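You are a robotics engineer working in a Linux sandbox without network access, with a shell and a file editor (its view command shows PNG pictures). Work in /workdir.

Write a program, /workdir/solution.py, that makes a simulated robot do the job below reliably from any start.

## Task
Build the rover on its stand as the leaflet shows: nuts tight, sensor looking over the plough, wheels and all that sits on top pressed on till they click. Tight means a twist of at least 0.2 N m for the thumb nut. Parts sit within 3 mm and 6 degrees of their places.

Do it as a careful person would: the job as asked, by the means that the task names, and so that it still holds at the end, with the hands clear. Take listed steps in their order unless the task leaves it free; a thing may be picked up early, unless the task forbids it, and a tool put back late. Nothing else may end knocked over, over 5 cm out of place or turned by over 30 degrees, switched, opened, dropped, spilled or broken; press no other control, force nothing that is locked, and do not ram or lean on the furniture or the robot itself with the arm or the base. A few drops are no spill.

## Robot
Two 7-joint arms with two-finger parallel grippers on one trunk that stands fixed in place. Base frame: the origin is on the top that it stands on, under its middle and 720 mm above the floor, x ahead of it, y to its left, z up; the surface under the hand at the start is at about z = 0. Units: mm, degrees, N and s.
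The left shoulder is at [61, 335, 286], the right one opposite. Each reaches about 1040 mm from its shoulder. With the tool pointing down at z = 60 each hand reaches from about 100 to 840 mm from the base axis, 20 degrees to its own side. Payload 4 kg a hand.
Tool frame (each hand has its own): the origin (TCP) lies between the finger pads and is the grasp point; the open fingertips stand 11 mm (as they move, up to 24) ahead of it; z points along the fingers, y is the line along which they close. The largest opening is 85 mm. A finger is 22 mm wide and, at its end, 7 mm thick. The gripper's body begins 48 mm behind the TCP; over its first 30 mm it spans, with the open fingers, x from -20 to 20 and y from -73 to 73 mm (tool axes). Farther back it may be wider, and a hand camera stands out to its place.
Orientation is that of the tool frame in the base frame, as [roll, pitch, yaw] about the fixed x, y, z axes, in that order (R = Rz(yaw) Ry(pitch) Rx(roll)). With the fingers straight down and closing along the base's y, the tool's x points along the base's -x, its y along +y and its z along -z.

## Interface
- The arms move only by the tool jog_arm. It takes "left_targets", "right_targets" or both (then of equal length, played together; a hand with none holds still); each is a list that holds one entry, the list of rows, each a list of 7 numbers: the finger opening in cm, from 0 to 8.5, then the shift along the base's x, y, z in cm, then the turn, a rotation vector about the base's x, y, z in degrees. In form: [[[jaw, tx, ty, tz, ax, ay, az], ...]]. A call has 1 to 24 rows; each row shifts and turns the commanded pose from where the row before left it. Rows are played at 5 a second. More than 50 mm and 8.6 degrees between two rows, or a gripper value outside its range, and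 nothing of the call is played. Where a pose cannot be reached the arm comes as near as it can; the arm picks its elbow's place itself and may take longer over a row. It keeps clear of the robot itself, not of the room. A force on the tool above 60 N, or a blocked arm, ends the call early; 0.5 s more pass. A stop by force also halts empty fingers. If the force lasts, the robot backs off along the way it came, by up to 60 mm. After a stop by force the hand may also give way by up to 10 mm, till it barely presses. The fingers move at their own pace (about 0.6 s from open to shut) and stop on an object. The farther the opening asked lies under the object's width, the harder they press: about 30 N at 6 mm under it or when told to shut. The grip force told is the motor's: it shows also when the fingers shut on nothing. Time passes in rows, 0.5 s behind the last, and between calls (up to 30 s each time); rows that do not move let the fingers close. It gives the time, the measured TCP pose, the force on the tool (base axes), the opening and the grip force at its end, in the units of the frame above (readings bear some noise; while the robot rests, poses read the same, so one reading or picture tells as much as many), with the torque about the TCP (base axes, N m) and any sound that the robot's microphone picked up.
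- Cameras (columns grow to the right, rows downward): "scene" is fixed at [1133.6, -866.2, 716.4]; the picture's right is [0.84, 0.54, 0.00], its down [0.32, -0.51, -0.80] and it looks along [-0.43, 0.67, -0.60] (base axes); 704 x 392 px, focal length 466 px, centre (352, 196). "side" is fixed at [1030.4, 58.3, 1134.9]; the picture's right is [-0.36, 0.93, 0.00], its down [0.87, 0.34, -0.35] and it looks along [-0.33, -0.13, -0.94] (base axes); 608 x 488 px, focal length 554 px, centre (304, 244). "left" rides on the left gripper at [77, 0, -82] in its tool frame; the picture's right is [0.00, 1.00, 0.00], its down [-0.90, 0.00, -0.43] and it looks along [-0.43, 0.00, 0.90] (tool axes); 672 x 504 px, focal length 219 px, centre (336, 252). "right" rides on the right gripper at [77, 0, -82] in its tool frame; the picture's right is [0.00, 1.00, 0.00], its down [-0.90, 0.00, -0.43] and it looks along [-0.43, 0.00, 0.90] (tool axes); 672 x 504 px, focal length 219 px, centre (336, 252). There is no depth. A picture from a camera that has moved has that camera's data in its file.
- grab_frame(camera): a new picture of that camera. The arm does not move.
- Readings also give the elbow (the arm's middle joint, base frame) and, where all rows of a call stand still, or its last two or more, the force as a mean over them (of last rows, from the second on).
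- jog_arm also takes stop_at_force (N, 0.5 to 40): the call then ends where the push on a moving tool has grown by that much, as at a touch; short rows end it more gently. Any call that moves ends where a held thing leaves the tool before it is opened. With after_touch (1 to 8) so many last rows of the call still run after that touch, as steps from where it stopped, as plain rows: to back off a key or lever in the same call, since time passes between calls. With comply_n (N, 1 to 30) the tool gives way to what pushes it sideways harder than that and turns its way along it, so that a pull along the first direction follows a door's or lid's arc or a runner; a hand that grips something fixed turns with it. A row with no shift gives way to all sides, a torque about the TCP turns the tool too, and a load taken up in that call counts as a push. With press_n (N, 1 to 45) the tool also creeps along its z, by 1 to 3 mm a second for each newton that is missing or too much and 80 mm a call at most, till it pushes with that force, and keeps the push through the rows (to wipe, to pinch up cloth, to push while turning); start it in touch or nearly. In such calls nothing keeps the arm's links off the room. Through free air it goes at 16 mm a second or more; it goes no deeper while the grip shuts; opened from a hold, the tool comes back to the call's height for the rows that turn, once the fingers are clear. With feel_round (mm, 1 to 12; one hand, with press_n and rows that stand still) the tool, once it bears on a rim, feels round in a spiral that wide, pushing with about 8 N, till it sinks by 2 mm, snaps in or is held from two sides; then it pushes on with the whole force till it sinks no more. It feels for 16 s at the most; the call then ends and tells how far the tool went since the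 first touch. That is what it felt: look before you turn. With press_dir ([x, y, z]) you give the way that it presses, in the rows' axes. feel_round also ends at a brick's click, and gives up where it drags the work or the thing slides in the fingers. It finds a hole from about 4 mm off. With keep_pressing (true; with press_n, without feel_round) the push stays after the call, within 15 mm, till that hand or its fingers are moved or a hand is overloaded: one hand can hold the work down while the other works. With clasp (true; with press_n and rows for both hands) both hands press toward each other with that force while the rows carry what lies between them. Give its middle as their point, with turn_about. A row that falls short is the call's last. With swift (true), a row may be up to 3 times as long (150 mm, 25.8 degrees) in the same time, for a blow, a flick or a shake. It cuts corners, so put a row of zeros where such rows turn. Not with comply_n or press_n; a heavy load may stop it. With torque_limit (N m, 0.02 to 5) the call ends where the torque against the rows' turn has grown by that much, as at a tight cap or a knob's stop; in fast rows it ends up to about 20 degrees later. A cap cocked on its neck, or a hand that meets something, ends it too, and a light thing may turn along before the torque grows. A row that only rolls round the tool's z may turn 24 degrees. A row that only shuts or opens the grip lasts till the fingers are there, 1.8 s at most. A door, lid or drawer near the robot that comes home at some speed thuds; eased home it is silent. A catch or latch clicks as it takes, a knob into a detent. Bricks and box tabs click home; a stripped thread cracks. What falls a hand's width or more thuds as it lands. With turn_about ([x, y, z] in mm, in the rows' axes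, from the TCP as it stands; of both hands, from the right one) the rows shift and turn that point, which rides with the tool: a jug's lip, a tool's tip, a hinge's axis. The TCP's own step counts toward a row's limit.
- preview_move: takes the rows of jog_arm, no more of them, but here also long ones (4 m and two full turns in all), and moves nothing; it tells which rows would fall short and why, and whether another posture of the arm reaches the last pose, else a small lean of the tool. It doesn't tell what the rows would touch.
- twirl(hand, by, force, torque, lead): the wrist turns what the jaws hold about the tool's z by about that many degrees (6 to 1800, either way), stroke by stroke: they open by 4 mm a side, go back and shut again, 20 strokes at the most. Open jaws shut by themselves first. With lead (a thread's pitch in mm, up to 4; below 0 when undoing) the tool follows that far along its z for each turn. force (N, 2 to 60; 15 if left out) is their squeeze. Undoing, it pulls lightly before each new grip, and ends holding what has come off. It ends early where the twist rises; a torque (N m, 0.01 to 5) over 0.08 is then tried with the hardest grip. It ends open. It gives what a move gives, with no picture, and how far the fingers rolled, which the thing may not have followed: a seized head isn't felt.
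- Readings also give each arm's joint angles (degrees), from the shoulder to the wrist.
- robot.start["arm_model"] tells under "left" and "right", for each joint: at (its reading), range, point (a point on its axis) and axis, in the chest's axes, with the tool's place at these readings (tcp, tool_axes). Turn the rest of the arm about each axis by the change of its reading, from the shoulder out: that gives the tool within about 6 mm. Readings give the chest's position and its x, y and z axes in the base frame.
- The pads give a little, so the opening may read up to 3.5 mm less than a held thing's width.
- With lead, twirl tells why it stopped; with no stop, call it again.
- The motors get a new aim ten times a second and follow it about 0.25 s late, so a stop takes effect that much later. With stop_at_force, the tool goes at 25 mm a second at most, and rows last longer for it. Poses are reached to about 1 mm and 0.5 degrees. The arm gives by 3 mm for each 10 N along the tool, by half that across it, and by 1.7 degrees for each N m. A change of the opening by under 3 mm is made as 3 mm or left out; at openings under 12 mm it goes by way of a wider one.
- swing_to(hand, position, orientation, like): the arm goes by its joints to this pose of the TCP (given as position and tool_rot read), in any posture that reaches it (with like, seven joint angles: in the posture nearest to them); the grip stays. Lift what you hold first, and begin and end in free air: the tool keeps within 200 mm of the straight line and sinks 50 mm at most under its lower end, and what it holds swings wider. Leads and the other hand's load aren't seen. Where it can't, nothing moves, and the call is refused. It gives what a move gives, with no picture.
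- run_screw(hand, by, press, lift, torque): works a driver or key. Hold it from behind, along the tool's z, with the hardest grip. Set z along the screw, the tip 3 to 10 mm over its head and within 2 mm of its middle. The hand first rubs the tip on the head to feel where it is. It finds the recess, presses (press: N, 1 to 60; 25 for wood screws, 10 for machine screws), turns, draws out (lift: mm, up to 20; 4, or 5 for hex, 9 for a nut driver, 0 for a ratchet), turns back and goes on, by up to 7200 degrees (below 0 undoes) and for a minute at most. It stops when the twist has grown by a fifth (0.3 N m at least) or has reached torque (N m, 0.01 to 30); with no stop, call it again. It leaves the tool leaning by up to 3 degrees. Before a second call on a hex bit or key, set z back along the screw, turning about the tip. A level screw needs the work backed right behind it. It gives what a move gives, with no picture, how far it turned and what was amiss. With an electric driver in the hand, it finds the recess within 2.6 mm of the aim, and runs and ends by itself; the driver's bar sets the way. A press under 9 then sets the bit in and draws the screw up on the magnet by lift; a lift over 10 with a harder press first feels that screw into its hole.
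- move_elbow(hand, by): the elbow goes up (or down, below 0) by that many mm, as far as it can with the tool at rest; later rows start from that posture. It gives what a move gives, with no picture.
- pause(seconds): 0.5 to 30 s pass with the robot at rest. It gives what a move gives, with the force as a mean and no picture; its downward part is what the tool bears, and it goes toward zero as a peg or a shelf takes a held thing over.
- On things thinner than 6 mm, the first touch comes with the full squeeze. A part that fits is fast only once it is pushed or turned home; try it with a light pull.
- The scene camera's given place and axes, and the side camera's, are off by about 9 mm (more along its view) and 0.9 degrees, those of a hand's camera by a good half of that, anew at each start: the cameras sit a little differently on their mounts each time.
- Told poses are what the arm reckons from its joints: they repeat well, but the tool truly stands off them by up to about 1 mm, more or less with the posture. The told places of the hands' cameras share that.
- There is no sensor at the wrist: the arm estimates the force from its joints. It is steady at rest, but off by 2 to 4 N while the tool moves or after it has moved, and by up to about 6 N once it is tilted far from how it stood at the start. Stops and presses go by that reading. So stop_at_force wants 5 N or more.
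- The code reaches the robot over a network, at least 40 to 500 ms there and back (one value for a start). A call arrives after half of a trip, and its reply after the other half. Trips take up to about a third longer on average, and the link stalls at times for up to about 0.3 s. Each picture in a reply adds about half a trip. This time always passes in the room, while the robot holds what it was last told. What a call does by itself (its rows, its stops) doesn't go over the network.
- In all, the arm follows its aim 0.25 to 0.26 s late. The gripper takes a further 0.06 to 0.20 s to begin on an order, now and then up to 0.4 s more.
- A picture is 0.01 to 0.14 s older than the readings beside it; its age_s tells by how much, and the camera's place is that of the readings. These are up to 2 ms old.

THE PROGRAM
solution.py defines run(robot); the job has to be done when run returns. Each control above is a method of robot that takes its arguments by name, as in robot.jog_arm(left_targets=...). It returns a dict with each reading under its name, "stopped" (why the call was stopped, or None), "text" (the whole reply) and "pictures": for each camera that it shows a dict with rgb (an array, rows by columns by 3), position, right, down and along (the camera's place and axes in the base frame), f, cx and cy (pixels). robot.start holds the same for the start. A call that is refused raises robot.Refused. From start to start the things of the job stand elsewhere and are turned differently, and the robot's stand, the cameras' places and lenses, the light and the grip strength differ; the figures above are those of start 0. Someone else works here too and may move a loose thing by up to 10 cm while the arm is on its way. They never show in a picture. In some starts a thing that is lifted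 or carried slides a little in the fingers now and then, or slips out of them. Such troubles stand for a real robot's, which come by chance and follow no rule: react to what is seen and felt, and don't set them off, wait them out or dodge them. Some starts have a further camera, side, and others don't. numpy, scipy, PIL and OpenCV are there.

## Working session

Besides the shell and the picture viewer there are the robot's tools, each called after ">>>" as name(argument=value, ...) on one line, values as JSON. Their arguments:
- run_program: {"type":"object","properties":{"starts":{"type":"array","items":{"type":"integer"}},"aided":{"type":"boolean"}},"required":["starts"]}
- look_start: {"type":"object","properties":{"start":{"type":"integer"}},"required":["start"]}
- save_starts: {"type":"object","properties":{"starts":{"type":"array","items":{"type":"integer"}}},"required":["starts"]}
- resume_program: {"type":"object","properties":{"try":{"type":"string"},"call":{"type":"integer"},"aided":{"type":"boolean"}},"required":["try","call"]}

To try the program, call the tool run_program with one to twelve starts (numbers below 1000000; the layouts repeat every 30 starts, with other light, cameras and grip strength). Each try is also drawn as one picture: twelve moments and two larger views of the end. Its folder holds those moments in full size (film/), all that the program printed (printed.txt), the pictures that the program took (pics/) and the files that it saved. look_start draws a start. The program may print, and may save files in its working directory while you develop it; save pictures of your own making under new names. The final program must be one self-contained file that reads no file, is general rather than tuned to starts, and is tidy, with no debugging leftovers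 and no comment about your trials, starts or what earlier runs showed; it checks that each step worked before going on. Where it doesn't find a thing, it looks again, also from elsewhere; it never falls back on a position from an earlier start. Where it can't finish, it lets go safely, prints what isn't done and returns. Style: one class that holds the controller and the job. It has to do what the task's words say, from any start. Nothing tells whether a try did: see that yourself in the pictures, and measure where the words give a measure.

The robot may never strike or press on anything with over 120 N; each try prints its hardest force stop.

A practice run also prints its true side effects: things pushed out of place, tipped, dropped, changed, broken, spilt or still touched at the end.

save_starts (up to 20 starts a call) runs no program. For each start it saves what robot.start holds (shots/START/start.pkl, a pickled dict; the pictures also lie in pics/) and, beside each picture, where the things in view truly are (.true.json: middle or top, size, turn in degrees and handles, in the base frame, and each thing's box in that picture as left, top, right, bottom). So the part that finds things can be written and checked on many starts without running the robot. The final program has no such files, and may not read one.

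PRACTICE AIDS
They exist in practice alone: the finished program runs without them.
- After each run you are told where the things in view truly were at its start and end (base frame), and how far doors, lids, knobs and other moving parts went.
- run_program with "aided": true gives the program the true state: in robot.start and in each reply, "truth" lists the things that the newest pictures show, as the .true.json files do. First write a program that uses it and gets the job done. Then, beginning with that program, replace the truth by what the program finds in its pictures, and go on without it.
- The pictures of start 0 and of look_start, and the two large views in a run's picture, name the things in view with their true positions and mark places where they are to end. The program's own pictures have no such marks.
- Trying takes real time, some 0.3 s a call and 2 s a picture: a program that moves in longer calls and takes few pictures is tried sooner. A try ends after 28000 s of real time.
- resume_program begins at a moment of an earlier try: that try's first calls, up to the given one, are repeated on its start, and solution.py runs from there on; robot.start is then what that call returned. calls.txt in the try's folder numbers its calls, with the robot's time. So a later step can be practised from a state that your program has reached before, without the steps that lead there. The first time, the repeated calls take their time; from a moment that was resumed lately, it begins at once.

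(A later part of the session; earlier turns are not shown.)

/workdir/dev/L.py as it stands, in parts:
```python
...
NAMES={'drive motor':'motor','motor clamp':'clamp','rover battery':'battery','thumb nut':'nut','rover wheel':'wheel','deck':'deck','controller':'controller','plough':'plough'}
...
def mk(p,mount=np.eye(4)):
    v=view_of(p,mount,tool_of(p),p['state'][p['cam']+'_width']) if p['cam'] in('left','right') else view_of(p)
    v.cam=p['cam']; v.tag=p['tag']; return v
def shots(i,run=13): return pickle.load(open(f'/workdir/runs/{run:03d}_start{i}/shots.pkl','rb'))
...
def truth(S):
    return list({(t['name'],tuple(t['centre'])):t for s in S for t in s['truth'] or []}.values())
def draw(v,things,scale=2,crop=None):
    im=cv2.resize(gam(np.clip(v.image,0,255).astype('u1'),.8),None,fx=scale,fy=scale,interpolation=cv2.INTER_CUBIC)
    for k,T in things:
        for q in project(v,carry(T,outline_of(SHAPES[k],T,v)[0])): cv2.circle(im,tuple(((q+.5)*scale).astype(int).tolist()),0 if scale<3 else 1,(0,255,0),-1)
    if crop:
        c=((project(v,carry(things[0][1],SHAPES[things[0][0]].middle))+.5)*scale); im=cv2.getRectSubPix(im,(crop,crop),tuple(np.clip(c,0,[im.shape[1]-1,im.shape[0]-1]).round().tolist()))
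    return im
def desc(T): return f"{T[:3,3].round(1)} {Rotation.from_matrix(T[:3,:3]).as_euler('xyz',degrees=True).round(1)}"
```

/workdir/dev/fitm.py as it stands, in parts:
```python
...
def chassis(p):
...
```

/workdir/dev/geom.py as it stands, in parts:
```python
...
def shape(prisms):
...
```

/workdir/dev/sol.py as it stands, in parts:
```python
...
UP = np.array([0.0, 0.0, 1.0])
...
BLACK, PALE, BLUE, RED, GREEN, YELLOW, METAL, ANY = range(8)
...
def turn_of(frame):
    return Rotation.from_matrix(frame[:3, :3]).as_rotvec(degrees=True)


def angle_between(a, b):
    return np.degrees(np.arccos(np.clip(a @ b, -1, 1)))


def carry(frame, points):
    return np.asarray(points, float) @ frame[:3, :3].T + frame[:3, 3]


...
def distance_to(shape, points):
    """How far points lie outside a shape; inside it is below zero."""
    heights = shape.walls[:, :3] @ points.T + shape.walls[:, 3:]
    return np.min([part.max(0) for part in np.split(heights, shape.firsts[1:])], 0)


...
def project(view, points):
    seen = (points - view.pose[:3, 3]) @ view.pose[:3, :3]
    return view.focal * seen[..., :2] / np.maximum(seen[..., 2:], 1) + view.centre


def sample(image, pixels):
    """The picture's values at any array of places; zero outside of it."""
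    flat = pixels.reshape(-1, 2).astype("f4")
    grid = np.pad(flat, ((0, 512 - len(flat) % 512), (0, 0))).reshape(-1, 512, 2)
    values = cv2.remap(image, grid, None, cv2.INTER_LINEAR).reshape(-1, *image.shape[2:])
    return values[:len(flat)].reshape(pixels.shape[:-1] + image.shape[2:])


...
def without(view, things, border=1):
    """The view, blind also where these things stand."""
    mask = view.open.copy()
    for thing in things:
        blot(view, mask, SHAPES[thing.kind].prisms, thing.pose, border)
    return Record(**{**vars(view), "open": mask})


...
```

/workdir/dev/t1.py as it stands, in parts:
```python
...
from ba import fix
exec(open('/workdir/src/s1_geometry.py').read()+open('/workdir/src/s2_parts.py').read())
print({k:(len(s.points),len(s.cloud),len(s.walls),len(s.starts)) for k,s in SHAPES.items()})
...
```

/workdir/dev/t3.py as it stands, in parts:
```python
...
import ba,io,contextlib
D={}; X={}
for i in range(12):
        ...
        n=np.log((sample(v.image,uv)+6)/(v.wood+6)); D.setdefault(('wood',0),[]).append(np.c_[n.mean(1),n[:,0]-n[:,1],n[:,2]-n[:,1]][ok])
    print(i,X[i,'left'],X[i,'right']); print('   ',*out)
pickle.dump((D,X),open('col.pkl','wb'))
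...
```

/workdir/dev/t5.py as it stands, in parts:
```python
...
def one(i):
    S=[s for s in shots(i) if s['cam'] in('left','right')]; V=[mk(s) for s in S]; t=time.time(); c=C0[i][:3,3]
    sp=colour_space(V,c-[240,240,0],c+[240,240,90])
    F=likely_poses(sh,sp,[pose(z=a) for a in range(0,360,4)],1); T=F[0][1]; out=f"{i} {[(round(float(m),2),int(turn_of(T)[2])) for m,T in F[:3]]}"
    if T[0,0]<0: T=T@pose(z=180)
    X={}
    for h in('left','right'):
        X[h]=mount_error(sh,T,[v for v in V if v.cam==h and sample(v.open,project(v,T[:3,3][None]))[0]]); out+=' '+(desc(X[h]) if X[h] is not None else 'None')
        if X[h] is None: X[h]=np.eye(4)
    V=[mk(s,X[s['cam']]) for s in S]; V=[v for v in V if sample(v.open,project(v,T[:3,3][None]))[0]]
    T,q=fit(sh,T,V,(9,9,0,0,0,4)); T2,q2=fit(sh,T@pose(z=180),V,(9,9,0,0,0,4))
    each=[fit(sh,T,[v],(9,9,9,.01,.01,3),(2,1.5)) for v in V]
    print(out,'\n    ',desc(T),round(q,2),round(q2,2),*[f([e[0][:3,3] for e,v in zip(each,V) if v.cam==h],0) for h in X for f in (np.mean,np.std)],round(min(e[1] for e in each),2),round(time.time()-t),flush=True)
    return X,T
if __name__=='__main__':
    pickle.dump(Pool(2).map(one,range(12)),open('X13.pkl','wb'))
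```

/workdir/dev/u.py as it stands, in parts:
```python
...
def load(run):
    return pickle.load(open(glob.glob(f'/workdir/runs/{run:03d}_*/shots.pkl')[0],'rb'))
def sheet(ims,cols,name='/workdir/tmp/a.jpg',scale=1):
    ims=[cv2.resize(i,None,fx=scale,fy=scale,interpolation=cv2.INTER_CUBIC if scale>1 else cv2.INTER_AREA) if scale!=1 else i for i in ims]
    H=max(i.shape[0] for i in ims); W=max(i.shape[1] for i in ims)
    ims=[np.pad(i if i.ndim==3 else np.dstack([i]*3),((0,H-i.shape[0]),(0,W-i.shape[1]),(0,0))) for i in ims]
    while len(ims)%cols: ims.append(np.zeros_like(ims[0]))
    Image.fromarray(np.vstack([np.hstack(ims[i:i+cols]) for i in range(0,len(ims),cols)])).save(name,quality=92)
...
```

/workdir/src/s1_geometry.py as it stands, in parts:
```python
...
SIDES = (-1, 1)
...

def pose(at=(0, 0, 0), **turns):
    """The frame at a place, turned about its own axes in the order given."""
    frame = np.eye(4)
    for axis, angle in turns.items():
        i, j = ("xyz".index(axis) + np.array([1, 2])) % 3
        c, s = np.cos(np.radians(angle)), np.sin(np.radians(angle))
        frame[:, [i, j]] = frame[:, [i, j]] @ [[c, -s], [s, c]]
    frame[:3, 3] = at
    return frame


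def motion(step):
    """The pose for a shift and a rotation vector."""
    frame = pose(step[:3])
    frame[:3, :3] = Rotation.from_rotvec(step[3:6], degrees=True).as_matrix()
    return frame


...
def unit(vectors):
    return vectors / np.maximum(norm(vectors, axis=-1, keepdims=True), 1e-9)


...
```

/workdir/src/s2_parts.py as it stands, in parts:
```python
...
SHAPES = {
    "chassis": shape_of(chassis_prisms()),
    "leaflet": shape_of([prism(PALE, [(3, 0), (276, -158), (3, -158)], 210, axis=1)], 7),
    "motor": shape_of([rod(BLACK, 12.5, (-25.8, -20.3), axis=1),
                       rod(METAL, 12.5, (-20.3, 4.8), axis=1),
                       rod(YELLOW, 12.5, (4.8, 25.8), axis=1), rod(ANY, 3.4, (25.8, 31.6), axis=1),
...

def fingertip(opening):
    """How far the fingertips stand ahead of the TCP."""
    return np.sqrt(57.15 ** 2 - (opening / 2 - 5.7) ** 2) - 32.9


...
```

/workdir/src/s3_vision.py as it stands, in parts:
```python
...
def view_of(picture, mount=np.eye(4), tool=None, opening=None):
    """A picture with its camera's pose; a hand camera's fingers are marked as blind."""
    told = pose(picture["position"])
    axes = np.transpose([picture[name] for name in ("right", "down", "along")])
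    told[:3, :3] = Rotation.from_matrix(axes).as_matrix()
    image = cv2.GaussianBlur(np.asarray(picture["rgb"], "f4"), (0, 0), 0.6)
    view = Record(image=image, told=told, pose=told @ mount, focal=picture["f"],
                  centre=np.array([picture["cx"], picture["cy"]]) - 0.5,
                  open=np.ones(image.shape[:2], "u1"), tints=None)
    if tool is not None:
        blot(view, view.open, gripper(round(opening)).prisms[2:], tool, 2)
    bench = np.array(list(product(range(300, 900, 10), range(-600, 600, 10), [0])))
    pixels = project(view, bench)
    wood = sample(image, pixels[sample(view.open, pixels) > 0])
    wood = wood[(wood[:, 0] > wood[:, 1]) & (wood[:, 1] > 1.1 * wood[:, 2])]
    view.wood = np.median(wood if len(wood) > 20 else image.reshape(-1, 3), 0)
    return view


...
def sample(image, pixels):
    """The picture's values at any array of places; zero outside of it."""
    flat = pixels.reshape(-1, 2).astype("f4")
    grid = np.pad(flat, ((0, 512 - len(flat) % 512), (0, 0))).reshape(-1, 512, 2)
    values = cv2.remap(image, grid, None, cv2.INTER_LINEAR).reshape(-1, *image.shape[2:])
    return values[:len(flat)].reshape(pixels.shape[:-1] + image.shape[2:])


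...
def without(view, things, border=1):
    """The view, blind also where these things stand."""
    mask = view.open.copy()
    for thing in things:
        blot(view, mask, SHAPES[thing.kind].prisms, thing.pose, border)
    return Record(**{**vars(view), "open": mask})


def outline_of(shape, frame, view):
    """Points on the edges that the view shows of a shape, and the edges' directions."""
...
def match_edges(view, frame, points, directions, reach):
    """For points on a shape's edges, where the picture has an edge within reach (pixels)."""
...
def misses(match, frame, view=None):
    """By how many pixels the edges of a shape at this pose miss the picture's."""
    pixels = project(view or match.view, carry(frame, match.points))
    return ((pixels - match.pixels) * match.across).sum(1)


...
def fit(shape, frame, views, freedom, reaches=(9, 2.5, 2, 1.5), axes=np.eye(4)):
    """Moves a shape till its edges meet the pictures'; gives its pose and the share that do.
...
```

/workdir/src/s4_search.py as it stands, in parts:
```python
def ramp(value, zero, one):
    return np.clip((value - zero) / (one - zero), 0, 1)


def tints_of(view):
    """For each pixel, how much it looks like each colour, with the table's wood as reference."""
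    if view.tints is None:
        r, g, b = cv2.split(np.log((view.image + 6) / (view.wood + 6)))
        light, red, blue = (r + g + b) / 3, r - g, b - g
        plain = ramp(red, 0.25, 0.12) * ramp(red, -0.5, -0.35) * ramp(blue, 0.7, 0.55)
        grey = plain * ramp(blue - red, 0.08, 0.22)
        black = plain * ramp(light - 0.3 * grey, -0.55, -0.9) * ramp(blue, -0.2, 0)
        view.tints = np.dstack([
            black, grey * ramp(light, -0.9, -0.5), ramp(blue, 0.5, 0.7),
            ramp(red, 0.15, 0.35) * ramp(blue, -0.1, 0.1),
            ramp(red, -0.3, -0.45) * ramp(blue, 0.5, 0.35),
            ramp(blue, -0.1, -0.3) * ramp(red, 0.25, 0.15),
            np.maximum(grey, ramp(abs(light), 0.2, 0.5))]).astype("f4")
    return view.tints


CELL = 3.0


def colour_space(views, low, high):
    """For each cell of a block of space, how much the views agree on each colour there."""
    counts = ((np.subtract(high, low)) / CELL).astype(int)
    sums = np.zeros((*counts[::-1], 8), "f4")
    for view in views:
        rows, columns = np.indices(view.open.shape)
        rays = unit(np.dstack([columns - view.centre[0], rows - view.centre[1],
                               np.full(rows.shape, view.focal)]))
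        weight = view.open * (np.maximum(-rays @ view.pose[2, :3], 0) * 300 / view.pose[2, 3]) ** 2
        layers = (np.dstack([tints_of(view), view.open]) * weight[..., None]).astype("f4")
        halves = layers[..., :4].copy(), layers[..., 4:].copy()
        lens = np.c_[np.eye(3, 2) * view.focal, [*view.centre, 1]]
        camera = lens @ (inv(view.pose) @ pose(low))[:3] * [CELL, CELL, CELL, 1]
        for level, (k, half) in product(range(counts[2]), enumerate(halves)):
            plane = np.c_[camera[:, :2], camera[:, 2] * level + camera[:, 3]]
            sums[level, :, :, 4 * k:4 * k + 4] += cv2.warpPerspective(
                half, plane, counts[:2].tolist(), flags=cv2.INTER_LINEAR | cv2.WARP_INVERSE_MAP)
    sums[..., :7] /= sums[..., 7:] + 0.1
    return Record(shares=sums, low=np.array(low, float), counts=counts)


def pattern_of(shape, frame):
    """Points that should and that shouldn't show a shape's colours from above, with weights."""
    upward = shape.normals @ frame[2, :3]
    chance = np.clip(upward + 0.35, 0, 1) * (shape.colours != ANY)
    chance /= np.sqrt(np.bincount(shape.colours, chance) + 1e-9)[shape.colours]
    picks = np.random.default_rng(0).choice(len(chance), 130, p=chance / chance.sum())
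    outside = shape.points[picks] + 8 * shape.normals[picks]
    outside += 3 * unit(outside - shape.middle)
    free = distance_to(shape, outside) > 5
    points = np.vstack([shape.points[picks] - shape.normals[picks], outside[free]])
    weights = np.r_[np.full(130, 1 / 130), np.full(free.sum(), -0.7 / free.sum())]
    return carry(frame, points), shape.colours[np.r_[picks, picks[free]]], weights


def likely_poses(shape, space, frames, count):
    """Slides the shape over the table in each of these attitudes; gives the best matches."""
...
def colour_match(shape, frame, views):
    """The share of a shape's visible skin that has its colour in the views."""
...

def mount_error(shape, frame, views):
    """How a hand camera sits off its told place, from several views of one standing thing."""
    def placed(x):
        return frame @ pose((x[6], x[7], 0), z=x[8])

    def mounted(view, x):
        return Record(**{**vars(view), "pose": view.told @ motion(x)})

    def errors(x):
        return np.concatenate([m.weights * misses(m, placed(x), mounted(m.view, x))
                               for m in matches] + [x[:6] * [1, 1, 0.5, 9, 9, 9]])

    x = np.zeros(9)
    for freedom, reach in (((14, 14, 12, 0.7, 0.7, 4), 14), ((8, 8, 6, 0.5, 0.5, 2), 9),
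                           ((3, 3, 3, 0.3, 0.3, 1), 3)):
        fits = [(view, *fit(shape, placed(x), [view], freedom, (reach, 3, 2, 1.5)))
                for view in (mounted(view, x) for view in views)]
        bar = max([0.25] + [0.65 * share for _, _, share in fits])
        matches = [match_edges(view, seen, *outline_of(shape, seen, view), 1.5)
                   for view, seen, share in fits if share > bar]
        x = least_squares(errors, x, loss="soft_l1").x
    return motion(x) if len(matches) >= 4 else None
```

```bash
cd /workdir/src; python - <<'E'
s=open('s4_search.py').read()
a=s.index("def mount_error")
s=s[:a]+'''def finger_edges(views):
    """Finds the edges of the open finger pads, which all views of a hand camera share."""
    lines = [np.array(line) * [1, s, 1] for line in PAD_EDGES for s in SIDES]
    points = np.vstack([np.linspace(*line, 8) for line in lines])
    directions = np.repeat([unit(b - a) for a, b in lines], 8, 0)
    blend = altered(views[0], image=np.mean([v.image / v.wood for v in views], 0), wood=0.6,
                    open=np.ones_like(views[0].open))
    return match_edges(blend, blend.tool, points, directions, 5)


def mount_error(shape, frame, views):
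    """How a hand camera sits off its told place, from several views of one standing thing."""
    def placed(x):
        return frame @ pose((x[6], x[7], 0), z=x[8])

    def mounted(view, x):
        return altered(view, pose=view.told @ motion(x))

    def errors(x):
        return np.concatenate(
            [m.weights * misses(m, placed(x), mounted(m.view, x)) for m in matches]
            + [m.weights * misses(m, m.view.tool, mounted(m.view, x)) for m in fingers] * 40
            + [x[:6] * [1, 1, 0.5, 9, 9, 9]])

    x, fingers = np.zeros(9), []
    for freedom, reach in (((14, 14, 14, 0.7, 0.7, 4), 14), ((8, 8, 6, 0.5, 0.5, 2), 9),
                           ((3, 3, 3, 0.3, 0.3, 1), 3)):
        fits = [(view, *fit(shape, placed(x), [view], freedom, (reach, 3, 2, 1.5)))
                for view in views]
        bar = max([0.25] + [0.65 * share for _, _, share in fits])
        matches = [match_edges(view, seen, *outline_of(shape, seen, view), 1.5)
                   for view, seen, share in fits if share > bar]
        x = least_squares(errors, x, loss="soft_l1").x
        views = [mounted(view, x) for view in views]
        fingers = [finger_edges(views)]
    return motion(x) if len(matches) >= 4 else None


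'''
open('s4_search.py','w').write(s)
s=open('s3_vision.py').read()
s=s.replace('open=np.ones(image.shape[:2], "u1"), tints=None)','open=np.ones(image.shape[:2], "u1"), tool=tool, tints=[])')
s=s.replace('Record(**{**vars(view), "open": mask})','altered(view, open=mask)')
open('s3_vision.py','w').write(s)
s=open('s4_search.py').read()
s=s.replace("if view.tints is None:","if not view.tints:").replace("view.tints = np.dstack([","view.tints.append(np.dstack([").replace(""").astype("f4")
    return view.tints""",""").astype("f2"))
    return view.tints[0].astype("f4")""")
open('s4_search.py','w').write(s)
s=open('s1_geometry.py').read()
s=s.replace('''def pose(at=''','''def altered(record, **changes):
    return Record(**{**vars(record), **changes})


def pose(at=''')
open('s1_geometry.py','w').write(s)
s=open('s2_parts.py').read()
s=s.replace('''}


def fingertip''','''}

PAD_EDGES = [((-8, 42.55, 10), (7, 42.55, 10)), ((-10.4, 42.55, 6), (-10.4, 42.55, -20)),
             ((8.8, 43.5, 10), (8.8, 48, 10)), ((10.5, 45, -26.4), (10.5, 48, -26.4))]


def fingertip''')
open('s2_parts.py','w').write(s)
E
cd ../dev; python t5.py | grep -v '^[0-9]' | cut -c1-200
python - <<'E'
s=open('t3.py').read()
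a=s.index("    for h in('left','right'):"); b=s.index("    out=[]")
s=s[:a]+"    V=[mk(s,R[i][0][s['cam']]) for s in S if s['cam'] in R[i][0]]\n"+s[b:]
s=s.replace("D={}; X={}","D={}; X={}; R=pickle.load(open('X13.pkl','rb')); FLAT=(3,3,0,0,0,3); FREE=(3,3,3,5,5,3)").replace("print(i,X[i,'left'],X[i,'right']); ","")
open('t3.py','w').write(s)
E
python t3.py
```

```text
     [ 641.6 -149.6   -0. ] [-0. -0.  0.] 0.48 0.43 [ 641.4  -149.1     0.28] [0.46 0.89 0.83] [ 641.28 -149.65   -0.06] [0.3  0.23 0.45] 0.41 4
     [ 641.2 -149.8   -0. ] [-0.  -0.   0.1] 0.48 0.43 [ 640.46 -148.81    0.48] [0.64 1.02 1.16] [ 641.31 -150.16    0.03] [0.36 0.64 0.5 ] 0.41 5
     [ 591.4 -199.7    0. ] [-0. -0.  0.] 0.53 0.49 [ 590.99 -199.89    0.25] [0.16 0.3  0.2 ] [ 591.74 -199.03   -0.21] [0.16 0.16 0.64] 0.56 6
     [ 591.8 -200.1    0. ] [ 0.  -0.  -0.1] 0.43 0.39 [ 590.68 -200.08    0.49] [0.32 0.36 0.53] [ 592.47 -199.9     0.34] [0.42 0.42 0.58] 0.47 6
     [589.9 200.   -0. ] [ 0. -0.  0.] 0.46 0.42 [589.67 200.56  -0.13] [0.4  0.73 0.94] [589.77 200.13  -0.33] [0.42 0.18 0.3 ] 0.41 6
     [ 591.4 -250.4    0. ] [ 0. -0.  0.] 0.43 0.39 [ 591.11 -250.63    1.29] [0.44 0.54 0.55] [ 591.27 -249.69    0.2 ] [0.26 0.41 0.68] 0.49 6
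     [ 641.1 -150.1    0. ] [-0. -0. -0.] 0.41 0.36 [ 641.29 -149.87    0.42] [0.35 0.71 0.63] [ 639.47 -149.72   -0.22] [0.45 0.54 1.06] 0.46 5
     [ 591.  -149.7   -0. ] [ 0. -0. -0.] 0.51 0.47 [ 590.69 -148.55    0.49] [0.66 0.66 0.78] [ 591.09 -150.06    0.02] [0.38 0.32 0.38] 0.46 6
     [ 592.1 -150.7   -0. ] [-0.  -0.  -0.1] 0.53 0.48 [ 591.67 -149.82    0.67] [0.53 0.74 0.73] [ 592.19 -150.7    -0.36] [0.14 0.31 0.5 ] 0.46 6
     [ 640.5 -149.9    0. ] [ 0. -0.  0.] 0.5 0.45 [ 640.79 -150.12    0.41] [0.26 0.27 0.23] [ 640.08 -149.21   -0.22] [0.18 0.5  0.42] 0.52 6
     [ 591.9 -199.2   -0. ] [ 0.  -0.   0.1] 0.42 0.38 [ 591.88 -198.55    0.08] [0.38 0.79 0.95] [ 590.88 -199.91   -0.08] [0.26 0.44 0.41] 0.45 6
     [ 641.  -149.3   -0. ] [ 0. -0.  0.] 0.49 0.44 [ 641.07 -148.93    0.09] [0.2  0.43 0.35] [ 640.49 -149.65   -0.38] [0.27 0.58 0.56] 0.42 6
    mot 0.35 0.7 mot 0.41 0.6 cla 0.53 0.7 mot 0.52 1.2 mot 0.48 0.5 cla 0.56 1.0 bat 0.49 0.7 nut 0.66 0.8 nut 0.67 0.7 whe 0.48 0.5 whe 0.54 0.7 whe 0.50 0.6 whe 0.58 0.9 dec 0.56 0.5 con 0.60 1.0
    mot 0.50 1.1 mot 0.55 1.3 cla 0.54 1.0 mot 0.59 0.3 mot 0.56 0.5 cla 0.58 0.3 bat 0.54 1.6 nut 0.75 1.5 nut 0.67 1.1 whe 0.57 1.0 whe 0.62 0.5 whe 0.57 1.3 whe 0.63 0.3 dec 0.68 0.6 con 0.72 1.1 plo 0.76 0.3
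    mot 0.45 1.2 mot 0.50 1.6 cla 0.57 1.1 mot 0.47 0.3 mot 0.43 0.5 cla 0.57 0.2 bat 0.53 0.6 nut 0.71 0.2 nut 0.64 1.0 whe 0.59 0.6 whe 0.50 0.9 whe 0.64 0.4 whe 0.54 0.9 dec 0.67 0.8 con 0.52 1.7 plo 0.63 0.8
    mot 0.45 1.4 mot 0.42 1.4 cla 0.55 1.9 mot 0.49 0.5 mot 0.48 1.2 cla 0.53 1.0 bat 0.61 0.9 nut 0.74 1.9 nut 0.56 0.8 whe 0.54 1.1 whe 0.54 0.6 whe 0.58 1.3 whe 0.50 0.1 dec 0.63 1.0 con 0.55 1.6 plo 0.72 0.8
    mot 0.43 1.9 mot 0.43 1.6 cla 0.53 1.4 mot 0.43 1.1 mot 0.42 0.8 cla 0.53 1.2 bat 0.56 1.1 nut 0.68 1.3 nut 0.52 1.3 whe 0.55 1.4 whe 0.50 1.2 whe 0.57 1.5 whe 0.55 1.2 dec 0.62 1.0 con 0.56 2.2 plo 0.60 1.6
    mot 0.49 2.2 mot 0.47 1.8 cla 0.57 1.5 mot 0.53 1.4 mot 0.51 1.3 cla 0.57 0.6 bat 0.45 2.0 nut 0.72 2.4 nut 0.54 1.8 whe 0.44 1.4 whe 0.57 0.8 whe 0.48 2.0 whe 0.55 0.2 dec 0.65 2.5 con 0.63 0.7
    mot 0.46 1.3 mot 0.44 0.9 cla 0.48 0.6 mot 0.51 1.7 mot 0.50 1.7 cla 0.67 1.5 bat 0.65 0.9 nut 0.70 0.4 nut 0.69 0.6 whe 0.54 0.8 whe 0.57 0.6 whe 0.58 0.9 whe 0.56 1.5 dec 0.61 0.3 con 0.59 0.4 plo 0.73 1.4
    mot 0.54 1.6 mot 0.50 1.1 cla 0.65 0.4 mot 0.46 0.8 mot 0.43 1.4 cla 0.49 0.5 bat 0.69 1.1 nut 0.64 0.6 nut 0.65 0.7 whe 0.63 1.1 whe 0.61 1.3 whe 0.62 0.9 whe 0.60 1.3 dec 0.67 0.9 con 0.61 0.9 plo 0.63 0.3
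    mot 0.50 1.6 mot 0.46 2.6 cla 0.62 1.8 mot 0.47 1.4 mot 0.46 0.8 cla 0.52 1.3 bat 0.62 1.7 nut 0.71 2.3 nut 0.73 1.5 whe 0.68 1.8 whe 0.54 0.6 whe 0.61 1.2 whe 0.58 1.3 dec 0.67 1.4 con 0.56 1.3 plo 0.68 1.3
    mot 0.42 1.6 mot 0.44 0.7 cla 0.46 1.1 mot 0.52 1.4 mot 0.51 1.7 cla 0.56 1.2 bat 0.44 0.6 nut 0.64 0.6 nut 0.63 1.7 whe 0.42 0.4 whe 0.58 2.4 whe 0.45 0.4 whe 0.62 1.1 dec 0.59 0.2 con 0.66 1.0
    mot 0.52 0.4 mot 0.50 0.8 cla 0.60 0.4 mot 0.52 0.5 mot 0.53 0.8 cla 0.52 0.3 bat 0.48 1.3 nut 0.71 1.0 nut 0.67 1.2 whe 0.61 0.4 whe 0.58 0.7 whe 0.63 1.2 whe 0.61 0.4 dec 0.64 0.6 con 0.67 0.6 plo 0.73 0.6
    mot 0.41 0.5 mot 0.44 0.5 cla 0.51 0.8 mot 0.52 1.4 mot 0.55 0.7 cla 0.55 1.0 bat 0.55 0.1 nut 0.66 0.4 nut 0.75 1.1 whe 0.55 0.4 whe 0.65 1.6 whe 0.54 0.7 whe 0.66 1.6 dec 0.54 0.8 con 0.61 0.7
motor 0 [-2.251 -1.877 -1.077 -0.531 -0.244] [-0.162 -0.133 -0.058  0.067  0.168] [-0.156 -0.043  0.116  0.22   0.258]
motor 5 [-0.902 -0.602 -0.315  0.128  0.417] [-0.175 -0.089 -0.002  0.056  0.124] [-0.645 -0.393 -0.156  0.03   0.168]
motor 6 [-0.788 -0.551 -0.258  0.186  0.448] [-0.188 -0.157 -0.115 -0.054 -0.009] [-0.026  0.073  0.174  0.242  0.299]
motor 7 [-1.311 -0.752 -0.194  0.142  0.293] [-0.145 -0.082 -0.007  0.111  0.291] [-1.275 -0.506 -0.129  0.056  0.155]
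clamp 2 [-1.291 -0.699 -0.304 -0.09   0.07 ] [-0.846 -0.663 -0.411 -0.148 -0.01 ] [0.231 0.538 0.812 0.928 1.024]
battery 1 [-0.273  0.131  0.335  0.433  0.517] [-0.224 -0.2   -0.172 -0.132 -0.085] [-0.034  0.163  0.253  0.312  0.338]
battery 5 [-1.258 -0.971 -0.393  0.061  0.251] [-0.16  -0.055  0.052  0.126  0.197] [-2.181 -1.644 -0.674 -0.219 -0.009]
nut 0 [-2.097 -1.316 -0.791 -0.489 -0.262] [-0.157 -0.138 -0.043  0.044  0.185] [-0.281 -0.083  0.09   0.231  0.257]Traceback (most recent call last):
  File "/workdir/dev/t3.py", line 30, in <module>
    F=np.vstack(F); print(k[0],k[1],*[np.percentile(F[:,j],[3,15,50,85,97]) for j in range(3)])
                                      ~~~~~~~~~~~~~^^^^^^^^^^^^^^^^^^^^^^^^
    return _quantile_unchecked(
        a, q, axis, out, overwrite_input, method, keepdims, weights)
    return _ureduce(a,
                    func=_quantile_ureduce_func,
    ...<5 lines>...
                    overwrite_input=overwrite_input,
                    method=method)
    r = func(a, **kwargs)
    result = _quantile(arr,
                       quantiles=q,
    ...<2 lines>...
                       out=out,
                       weights=wgt)
    slices_having_nans = np.isnan(arr[-1, ...])
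                                  ~~~^^^^^^^^^
IndexError: index -1 is out of bounds for axis 0 with size 0
```

```bash
cd /workdir/src; python - <<'E'
s=open('s4_search.py').read()
s=s.replace('''def finger_edges(views):
    """Finds the edges of the open finger pads, which all views of a hand camera share."""''','''def finger_error(views):
    """How the open fingers stand off their told place, from the views of their hand's camera."""''')
s=s.replace('''    return match_edges(blend, blend.tool, points, directions, 5)
''','''    match = match_edges(blend, blend.tool, points, directions, 5)
    return pose(least_squares(
        lambda x: np.r_[match.weights * misses(match, blend.tool @ pose(x)), x],
        np.zeros(3), loss="soft_l1", f_scale=0.5).x)
''')
s=s.replace('''        return np.concatenate(
            [m.weights * misses(m, placed(x), mounted(m.view, x)) for m in matches]
            + [m.weights * misses(m, m.view.tool, mounted(m.view, x)) for m in fingers] * 40
            + [x[:6] * [1, 1, 0.5, 9, 9, 9]])

    x, fingers = np.zeros(9), []''','''        return np.concatenate([m.weights * misses(m, placed(x), mounted(m.view, x))
                               for m in matches] + [x[:6] * [1, 1, 0.5, 9, 9, 9]])

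    x = np.zeros(9)''').replace("        fingers = [finger_edges(views)]\n","")
open('s4_search.py','w').write(s)
E
cd ../dev; python t5.py >/dev/null; sed -i 's/F=np.vstack(F); print/F=np.vstack(F); len(F) and print/' t3.py; python t3.py | sed 's/ 0\.[0-9][0-9] \([0-9]\.[0-9]\b\)/ \1/g'
```

```text
    mot 0.7 mot 1.3 cla 0.8 mot 1.3 mot 0.5 cla 1.1 bat 0.5 nut 0.6 nut 0.8 whe 0.9 whe 0.4 whe 0.3 whe 1.0 dec 0.9 con 0.8
    mot 1.1 mot 1.5 cla 1.8 mot 0.3 mot 0.5 cla 0.5 bat 1.4 nut 1.9 nut 1.9 whe 1.4 whe 0.3 whe 1.5 whe 0.2 dec 0.5 con 1.2 plo 0.5
    mot 0.8 mot 1.0 cla 0.9 mot 0.3 mot 0.5 cla 0.4 bat 0.6 nut 0.5 nut 1.2 whe 0.6 whe 1.3 whe 0.4 whe 1.3 dec 0.6 con 1.0 plo 0.4
    mot 1.3 mot 0.6 cla 1.3 mot 0.4 mot 1.0 cla 0.7 bat 0.6 nut 1.1 nut 0.6 whe 0.3 whe 0.8 whe 0.9 whe 0.8 dec 0.8 con 0.7 plo 0.8
    mot 1.7 mot 1.4 cla 1.5 mot 1.0 mot 0.4 cla 1.5 bat 1.0 nut 1.4 nut 1.6 whe 1.2 whe 1.3 whe 1.5 whe 1.4 dec 1.3 con 1.9 plo 1.5
    mot 1.9 mot 1.3 cla 1.4 mot 1.4 mot 1.3 cla 0.8 bat 1.9 nut 2.1 nut 1.2 whe 1.1 whe 0.6 whe 1.3 whe 0.5 dec 2.4 con 0.9
    mot 1.4 mot 1.0 cla 0.9 mot 1.0 mot 1.4 cla 0.9 bat 0.9 nut 0.3 nut 0.5 whe 0.8 whe 0.9 whe 1.2 whe 1.6 dec 0.3 con 0.4 plo 1.8
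    mot 1.2 mot 0.6 cla 0.2 mot 1.0 mot 1.4 cla 0.3 bat 0.9 nut 0.8 nut 0.3 whe 1.0 whe 1.4 whe 1.3 whe 1.0 dec 1.3 con 0.9 plo 0.2
    mot 1.0 mot 2.2 cla 1.6 mot 1.5 mot 0.8 cla 1.0 bat 1.9 nut 1.8 nut 1.6 whe 1.8 whe 0.6 whe 1.3 whe 0.7 dec 0.9 con 1.0 plo 1.7
    mot 2.3 mot 1.0 cla 1.4 mot 1.9 mot 1.9 cla 1.9 bat 0.6 nut 0.6 nut 1.8 whe 0.9 whe 2.7 whe 0.7 whe 1.4 dec 0.6 con 1.6
    mot 0.2 mot 0.8 cla 0.3 mot 0.5 mot 0.9 cla 0.3 bat 0.9 nut 1.0 nut 1.1 whe 0.2 whe 0.5 whe 1.0 whe 0.5 dec 0.7 con 0.6 plo 0.7
    mot 0.3 mot 0.6 cla 0.6 mot 1.6 mot 0.9 cla 1.0 bat 0.3 nut 0.5 nut 1.3 whe 0.2 whe 1.6 whe 0.4 whe 1.4 dec 0.6 con 1.0
motor 0 [-2.252 -1.872 -1.074 -0.534 -0.233] [-0.162 -0.133 -0.058  0.067  0.166] [-0.156 -0.042  0.117  0.22   0.258]
motor 5 [-0.91  -0.608 -0.316  0.131  0.418] [-0.175 -0.089 -0.003  0.056  0.124] [-0.648 -0.392 -0.156  0.03   0.169]
motor 6 [-0.795 -0.552 -0.258  0.188  0.449] [-0.188 -0.157 -0.115 -0.054 -0.008] [-0.028  0.074  0.175  0.243  0.3  ]
motor 7 [-1.343 -0.777 -0.204  0.146  0.306] [-0.145 -0.08  -0.004  0.12   0.296] [-1.284 -0.514 -0.141  0.054  0.157]
clamp 2 [-1.296 -0.699 -0.307 -0.09   0.07 ] [-0.849 -0.668 -0.413 -0.149 -0.009] [0.232 0.541 0.813 0.93  1.025]
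battery 1 [-0.252  0.135  0.335  0.432  0.519] [-0.226 -0.201 -0.171 -0.132 -0.086] [-0.023  0.168  0.254  0.312  0.34 ]
battery 5 [-1.262 -0.975 -0.397  0.061  0.25 ] [-0.163 -0.054  0.052  0.127  0.196] [-2.195 -1.645 -0.668 -0.224 -0.006]
nut 0 [-2.099 -1.316 -0.79  -0.49  -0.273] [-0.157 -0.138 -0.044  0.043  0.184] [-0.282 -0.082  0.092  0.231  0.258]
nut 6 [-0.488 -0.488 -0.488 -0.488 -0.488] [0.004 0.004 0.004 0.004 0.004] [-0.065 -0.065 -0.065 -0.065 -0.065]
wheel 0 [-2.34  -1.744 -1.135 -0.584 -0.246] [-0.159 -0.124 -0.069  0.01   0.093] [-0.117  0.01   0.144  0.218  0.256]
wheel 1 [-0.978 -0.55  -0.228  0.005  0.145] [-0.145 -0.123 -0.094 -0.059 -0.008] [-0.01   0.095  0.159  0.206  0.237]
wheel 2 [-1.33  -1.106 -0.762 -0.391 -0.135] [-0.689 -0.477 -0.221 -0.088 -0.031] [0.156 0.26  0.542 0.799 0.923]
deck 0 [-2.157 -1.494 -0.942 -0.632 -0.437] [-0.74  -0.411 -0.204 -0.048  0.03 ] [0.054 0.208 0.544 0.869 1.1  ]
deck 2 [-1.082 -0.773 -0.451 -0.205 -0.052] [-1.1   -0.763 -0.442 -0.226 -0.039] [0.249 0.594 0.82  0.965 1.091]
controller 4 [-1.744 -1.06  -0.457  0.076  0.309] [-0.823 -0.611 -0.305 -0.105 -0.001] [-0.618 -0.368 -0.037  0.112  0.175]
wood 0 [-0.299 -0.218 -0.109 -0.033  0.047] [-0.007  0.009  0.024  0.052  0.071] [-0.184 -0.135 -0.087 -0.04   0.009]
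plough 1 [-0.828 -0.411 -0.007  0.245  0.396] [-0.172 -0.139 -0.093 -0.038  0.023] [-0.077  0.041  0.148  0.204  0.253]
```

```bash
cd /workdir/src; python - <<'E'
s=open('s2_parts.py').read()
s=s.replace('''PAD_EDGES =''','''
def turns(axis, count):
    return [pose(**{axis: 360 * k / count}) for k in range(count)]


def hold(at, width, bite, cost=0, **closing):
    """A place to grip a part: the fingers close along the x of a frame there.

    The fingertips reach past that place by the bite.
    """
    return Record(frame=pose(at, **closing), width=width, bite=bite, cost=cost)


def part(seats, entry, holds, rests, alike=(np.eye(4),), way=-UP, clicks=True, racked=0):
    """How a kind of part is handled.

    seats: its poses on the chassis. way, entry: the direction in its own frame and the length
    of the move that puts it there. alike: the turns that leave it the same. rests: the ways in
    which it can lie besides upright. racked: how far a rack lifts it off the table.
    """
    return Record(seats=seats, entry=entry, holds=holds, rests=rests, alike=np.array(alike),
                  way=np.array(way, float), clicks=clicks, racked=racked)


def on_axles(y):
    return [pose((62 * s, y * t, 42.7), z=90 - 90 * t) for s, t in product(SIDES, SIDES)]


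OVER, ON_SIDE, ON_END = pose(y=180), pose(y=90), pose(x=90)

# In the order of the leaflet's steps.
PARTS = {
    "motor": part(on_axles(31.5), 18,
                  [hold((0, 0, 0), 25, 9)] + [hold((0, 10 * s, 0), 25, 9, 3) for s in SIDES],
                  [ON_END], turns("y", 24), clicks=False, racked=4),
    "clamp": part([pose((62 * s, 0, 45)) for s in SIDES], 20,
                  [hold((0, y, 14), 34, 9, abs(y) / 8) for y in (0, -22, 22, -38, 38)]
                  + [hold((8, 30 * s, 9), 18, 9, 8, y=90) for s in SIDES],
                  [OVER, ON_SIDE, ON_END], turns("z", 2), clicks=False),
    "nut": part([pose((62 * s, 0, 63)) for s in SIDES], 12, [hold((0, 0, 10), 28, 5.5)],
                [OVER, ON_SIDE], turns("z", 24), clicks=False),
    "wheel": part(on_axles(73.9), 15, [hold((0, 0, 0), 57.6, 11)],
                  [ON_END, pose(x=-90)], turns("y", 24), way=(0, -1, 0), racked=4.5),
    "battery": part([pose((0, 0, 30.6))], 12,
                    [hold((0, y, 15), 44, 8, abs(y) / 5) for y in (0, -30, 30)]
                    + [hold((0, 0, 13), 26, 4, 8, y=90)],
                    [OVER, ON_SIDE, ON_END], turns("z", 2), clicks=False),
    "deck": part([pose((0, 0, 66.4))], 7,
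                 [hold((0, y, 8), 55, 5, abs(y) / 8) for y in (0, -22, 22, -45, 45)],
                 [OVER], turns("z", 2)),
    "controller": part([pose((0, 0, 72.6))], 8,
                       [hold((0, y, 17), 46, 6, abs(y) / 6) for y in (0, -22, 22)]
                       + [hold((0, 0, 12), 24, 4, 8, y=90)],
                       [OVER, ON_SIDE, ON_END], turns("z", 2)),
    "plough": part([pose((116.9, 0, 19.7))], 12,
                   [hold((0, y, 27), 4, 8, abs(y) / 5) for y in (0, -24, 24)]
                   + [hold((-16, 44 * s, 19), 18, 7, 10, z=90) for s in SIDES],
                   [pose(y=angle) for angle in (-34, -115, 90, 180)], racked=3.5),
    "mast": part([pose((-98.1, 0, 27))], 18,
                 [hold((0, 0, 72), 4, 11), hold((0, 0, 39), 13.6, 8, 1),
                  hold((0, 0, 39), 13.6, 8, 2, z=90), hold((0, 0, 72), 4, 11, 4, z=90)],
                 [pose(y=95), pose(y=-95)], racked=8),
    "sensor": part([pose((98.2, 0, 34.6))], 16,
                   [hold((0, 0, 27), 44, 7, z=90), hold((3.6, 0, 29), 20.6, 6, 3)],
                   [OVER, ON_SIDE, pose(y=-90), ON_END, pose(x=-90)], racked=7),
}

PAD_EDGES =''')
open('s2_parts.py','w').write(s)
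s=open('s4_search.py').read()
s=s.replace("black = plain * ramp(light - 0.3 * grey, -0.55, -0.9) * ramp(blue, -0.2, 0)","black = plain * ramp(light - 0.4 * grey, -0.55, -0.9) * ramp(blue, -0.3, -0.05)")
s=s.replace("black, grey * ramp(light, -0.9, -0.5), ramp(blue, 0.5, 0.7),\n            ramp(red, 0.15, 0.35) * ramp(blue, -0.1, 0.1),","np.maximum(black, ramp(light, -1.2, -1.8)), grey * ramp(light, -0.9, -0.5),\n            ramp(blue, 0.35, 0.6), ramp(red, 0.15, 0.35) * ramp(blue + 0.5 * red, 0, 0.2),")
s=s.replace("ramp(red, -0.3, -0.45) * ramp(blue, 0.5, 0.35)","ramp(red, -0.2, -0.35) * ramp(blue, 0.35, 0.2)")
s=s.replace("ramp(blue, -0.1, -0.3) * ramp(red, 0.25, 0.15)","ramp(blue - 0.25 * light, -0.1, -0.3) * ramp(abs(red), 0.3, 0.2)")
s=s.replace("""(shape.colours != ANY)
    chance /=""","""(shape.colours != ANY)
    chance *= carry(frame, shape.points)[:, 2] < CEILING
    chance /=""")
s=s.replace("picks = np.random.default_rng(0).choice(len(chance), 130, p=chance / chance.sum())","picks = np.searchsorted(np.cumsum(chance), np.arange(1, 131) * 0.618034 % 1 * chance.sum())")
s=s.replace("CELL = 3.0","CELL, CEILING = 3.0, 129")
s=s.replace('''def colour_space(views, low, high):
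    """For each cell of a block of space, how much the views agree on each colour there."""
    counts = ((np.subtract(high, low)) / CELL).astype(int)
''','''def colour_space(views, middle, reach):
    """For each cell over a piece of the table, how much the views agree on each colour there."""
    low = np.r_[middle[:2] - reach, 0]
    counts = (np.r_[2 * (middle - low)[:2], CEILING] / CELL).astype(int)
''').replace("low=np.array(low, float)","low=low")
s=s.replace('''def finger_error''','''def middle_of(thing):
    return carry(thing.pose, SHAPES[thing.kind].middle)


def resting(shape, attitude, lift=0):
    return pose((0, 0, lift - carry(attitude, shape.corners)[:, 2].min())) @ attitude


def overlap(thing, other):
    """The share of a thing that lies inside another."""
    own, others = SHAPES[thing.kind], SHAPES[other.kind]
    if norm(middle_of(thing) - middle_of(other)) > own.radius + others.radius:
        return 0
    return np.mean(distance_to(others, carry(inv(other.pose) @ thing.pose, own.cloud)) < 1)


def nearest_views(views, point, count=4):
    showing = [v for v in views if sample(v.open, project(v, point[None]))[0]]
    return sorted(showing, key=lambda v: norm(v.pose[:3, 3] - point))[:count]


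def sighting(kind, frame, views, freedom, **options):
    """A thing as it is measured near a likely pose, with how well it matches (0 to 1)."""
    frame, edges = fit(SHAPES[kind], frame, views, freedom, **options)
    colours = colour_match(SHAPES[kind], frame, views)
    return Record(kind=kind, pose=frame, match=edges * min(1, 0.2 + 1.2 * colours))


def search(kind, attitudes, space, views, known, count=1, freedom=(5, 5, 1, 2, 2, 9)):
    """Finds up to so many things of a kind that aren't among the known ones."""
    def clashes(thing, others):
        return any(overlap(thing, o) + overlap(o, thing) > 0.25 for o in others)

    shape, tried, found = SHAPES[kind], [], []
    for merit, frame in likely_poses(shape, space, attitudes, count + 2):
        guess = Record(kind=kind, pose=frame)
        close = [t for t in tried if norm(middle_of(t) - middle_of(guess)) < 20]
        if len(tried) >= 8 * count + 10 or merit < 0.08:
            break
        if len(close) >= 6 or any(norm(turn_of(inv(t.pose) @ frame)) < 20 for t in close):
            continue
        showing = nearest_views(views, middle_of(guess))
        if showing and not clashes(guess, known):
            tried.append(altered(sighting(kind, frame, showing, freedom), merit=merit))
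    for thing in sorted(tried, key=lambda t: -t.match):
        if thing.match > DOUBTFUL and not clashes(thing, known + found):
            found.append(thing)
    return found[:count + 1]


def finger_error''')
s=s.replace("CELL, CEILING = 3.0, 129","CELL, CEILING = 3.0, 129\nDOUBTFUL = 0.05")
open('s4_search.py','w').write(s)
E
cat > ../dev/t8.py <<'E'
from L import *
from multiprocessing import Pool
R=pickle.load(open('X13.pkl','rb'))
def attitudes(kind):
    p,sh=PARTS[kind],SHAPES[kind]
    rests=[resting(sh,np.eye(4),l) for l in {0,p.racked}]+[resting(sh,r) for r in p.rests]
    return [t@r for r in rests for t in turns('z',12 if sh.radius<25 else 24 if sh.radius<60 else 40)]
def one(i):
    S=shots(i); X,C=R[i]; t0=time.time(); V=[mk(s,X[s['cam']]) for s in S if s['cam'] in X]
    ch=Record(kind='chassis',pose=C); c=C[:3,3]
    V=[without(v,[ch]) for v in V]
    lf=search('leaflet',[pose(z=a) for a in range(-30,31,3)],colour_space(V,c-[270,0,0],(250,400)),V,[ch],1,(9,14,0,0,0,3))
    o=f"{i} leaflet {desc(inv(C)@lf[0].pose)} {[round(float(l.match),2) for l in lf]} {time.time()-t0:.0f}s\n  "
    V0=V; V=[without(v,lf[:1]) for v in V]; sp=colour_space(V,c,(400,680)); K=[ch,lf[0]]; TR=truth(S)
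    for k in('battery','deck','controller','clamp','wheel','mast','sensor','motor','nut','plough'):
        n=len(PARTS[k].seats); F=search(k,attitudes(k),sp,V,K,n); K+=F[:n]; o+=' | '+k[:3]
        for j,f in enumerate(F):
            d=min([norm(middle_of(f)-t['centre']) for t in TR if NAMES[t['name']]==k],default=0)
            o+=f" {f.match:.2f}/{f.merit:.2f}"+(f"!!{d:.0f}" if d>3.5 else '')+(f"T{angle_between(f.pose[:3,2],UP):.0f}" if f.pose[2,2]<.99 else '') if j<n else f" ({f.match:.2f})"
    print(o.replace('0.','.'),f"{time.time()-t0:.0f}s",flush=True)
    return K,draw(V0[12],[(t.kind,t.pose) for t in K[1:]])[:720]
if __name__=='__main__':
    I=[int(a) for a in sys.argv[1:]] or range(12); O=Pool(2).map(one,I,1); pickle.dump([o[0] for o in O],open('K13.pkl','wb')); sheet([o[1] for o in O][:4],2,scale=.7)
E
cd ../dev; python t8.py
```

```text
1 leaflet [-216.8   -.3   -. ] [ .  . -.] [.79] 3s
   | bat .57/.47 | dec .67/.51 | con .62/.40 | cla .60/.47 .59/.46 (.20) | whe .60/.43 .60/.42 .58/.42 .55/.39 (.18) | mas .70/.54 (.25) | sen .61/.54 (.07) | mot .60/.46 .55/.37 .55/.44 .46/.44 (.12) | nut .25/.71!!6T90 .22/.73!!6T91 | plo .61/.43 (.29) 29s
0 leaflet [-202.4   3.4    . ] [ .   .  -1.5] [.74] 3s
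   | bat .53/.45 (.14) | dec .55/.48 | con .46/.42 | cla .56/.46 .54/.46 (.13) | whe .55/.41 .55/.41 .51/.39 .46/.41 (.20) | mas .69/.50 (.19) | sen .50/.55 (.09) | mot .49/.45 .42/.43 .41/.41 .39/.43 (.16) | nut .23/.68!!6T90 .20/.69!!9T90 | plo .60/.45T33 (.23) 30s
3 leaflet [-205.8    4.9    . ] [-.   .   .4] [.8] 3s
   | bat .68/.46 | dec .67/.50 | con .47/.38 | cla .58/.45 .57/.45 (.22) | whe .62/.44 .58/.43 .55/.44 .50/.39 (.27) | mas .67/.49 (.21) | sen .55/.57 (.08) | mot .48/.36 .47/.36 .44/.38 .38/.41 (.12) | nut .34/.52!!274T90 .26/.74!!8T90 (.21) | plo .26/.36!!17T86 (.21) 30s
2 leaflet [-217.    -.2    . ] [-.   .   .1] [.65] 3s
   | bat .58/.43 (.19) | dec .67/.53 (.16) | con .51/.44 (.09) | cla .62/.49 .58/.42 (.12) | whe .60/.45 .56/.46 .51/.39 .49/.39 (.17) | mas .65/.50 (.21) | sen .53/.55 (.14) | mot .51/.34 .46/.33 .40/.34 .37/.35 (.14) | nut .23/.63!!7T90 .23/.70!!5T90 (.12) | plo .63/.54 (.23) 30s
5 leaflet [-217.    -1.1   -. ] [ .   .  -.2] [.64] 3s
   | bat .47/.51 (.19) | dec .65/.50 (.11) | con .61/.40 | cla .62/.49 .58/.50 (.14) | whe .57/.45 .54/.39 .52/.42 .47/.46 (.27) | mas .72/.53 (.21) | sen .53/.56 | mot .54/.36 .52/.34 .48/.38 .46/.37 (.18) | nut .26/.70!!5T90 .24/.70!!5T90 | plo .51/.49T32 (.19) 30s
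4 leaflet [-208.2   13.     . ] [-.   .  -.7] [.73] 3s
   | bat .61/.52 | dec .64/.46 | con .50/.40 | cla .59/.49 .53/.47 (.11) | whe .57/.46 .55/.46 .48/.43!!4 .45/.44!!5 (.18) | mas .61/.53 (.21) | sen .49/.58 (.09) | mot .42/.33 .41/.38 .41/.33 .36/.36 (.21) | nut .23/.70!!6T90 .22/.67!!6T90 | plo .59/.48 (.22) 31s
6 leaflet [-217.6   -1.5   -. ] [-.   .  -.1] [.75] 2s
   | bat .68/.46 (.10) | dec .61/.47 | con .52/.43 | cla .71/.48 .48/.49 (.16) | whe .60/.43 .56/.41 .55/.42 .52/.40 (.22) | mas .70/.52 (.19) | sen .46/.58 (.16) | mot .53/.48 .50/.41 .48/.48 .44/.42 (.13) | nut .25/.72!!6T90 .25/.71!!7T90 (.15) | plo .71/.54 (.19) 29s
7 leaflet [-216.7    .     . ] [.  .  .1] [.8] 3s
   | bat .72/.49 (.11) | dec .70/.52 (.21) | con .59/.44 | cla .66/.48 .48/.46 (.22) | whe .59/.44 .56/.41 .56/.46!!4 .56/.44 (.17) | mas .65/.52 (.22) | sen .43/.47 (.08) | mot .60/.40 .54/.38 .45/.35 .43/.38 (.12) | nut .27/.66!!5T90 .23/.68!!7T90 | plo .30/.50!!196T33 (.20) 31s
8 leaflet [-216.8    .3    . ] [-.   .   .3] [.64] 3s
   | bat .64/.52 | dec .66/.49 (.18) | con .46/.35 | cla .66/.52 .53/.49 (.13) | whe .67/.43 .61/.42 .56/.38 .52/.38 (.25) | mas .70/.45 (.19) | sen .50/.53 (.10) | mot .51/.36 .47/.38 .41/.35 .39/.38 (.14) | nut .30/.66!!7T90 .23/.69!!6T91 | plo .67/.58 (.29) 31s
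9 leaflet [-218.    -.4    . ] [ .   .  -.2] [.84] 3s
   | bat .46/.44 (.22) | dec .58/.49 (.19) | con .61/.42 | cla .57/.51 .56/.53 (.18) | whe .64/.34 .59/.38 .46/.47 .42/.46!!5 (.22) | mas .74/.40 (.24) | sen .51/.53 (.08) | mot .52/.39 .49/.36 .45/.33 .37/.40 (.16) | nut .23/.68!!7T90 .20/.72!!7T90 (.15) | plo .72/.49T34 (.21) 32s
10 leaflet [-216.7   -.5   -. ] [ .   .  -.1] [.78] 3s
   | bat .50/.46 | dec .65/.49 (.21) | con .62/.43 | cla .61/.48 .53/.54 (.15) | whe .66/.45 .61/.44 .61/.44 .60/.43 (.18) | mas .72/.46 (.23) | sen .58/.51 (.08) | mot .53/.36 .50/.41 .46/.37 .43/.37 (.16) | nut .24/.71!!6T90 .21/.68!!7T90 | plo .64/.48 (.25) 33s
11 leaflet [-203.9   64.8   -. ] [-.   .   .1] [.68] 3s
   | bat .57/.45 (.19) | dec .55/.49 (.38) | con .59/.44 | cla .61/.50 .56/.50 (.22) | whe .63/.42 .61/.39 .54/.44 .52/.42 (.19) | mas .75/.55 (.19) | sen .62/.51 (.08) | mot .55/.37 .51/.44 .29/.33!!4 .29/.36!!4 (.10) | nut .29/.68!!7T90 .26/.66!!6T90 | plo .67/.56T35 (.19) 32s
```

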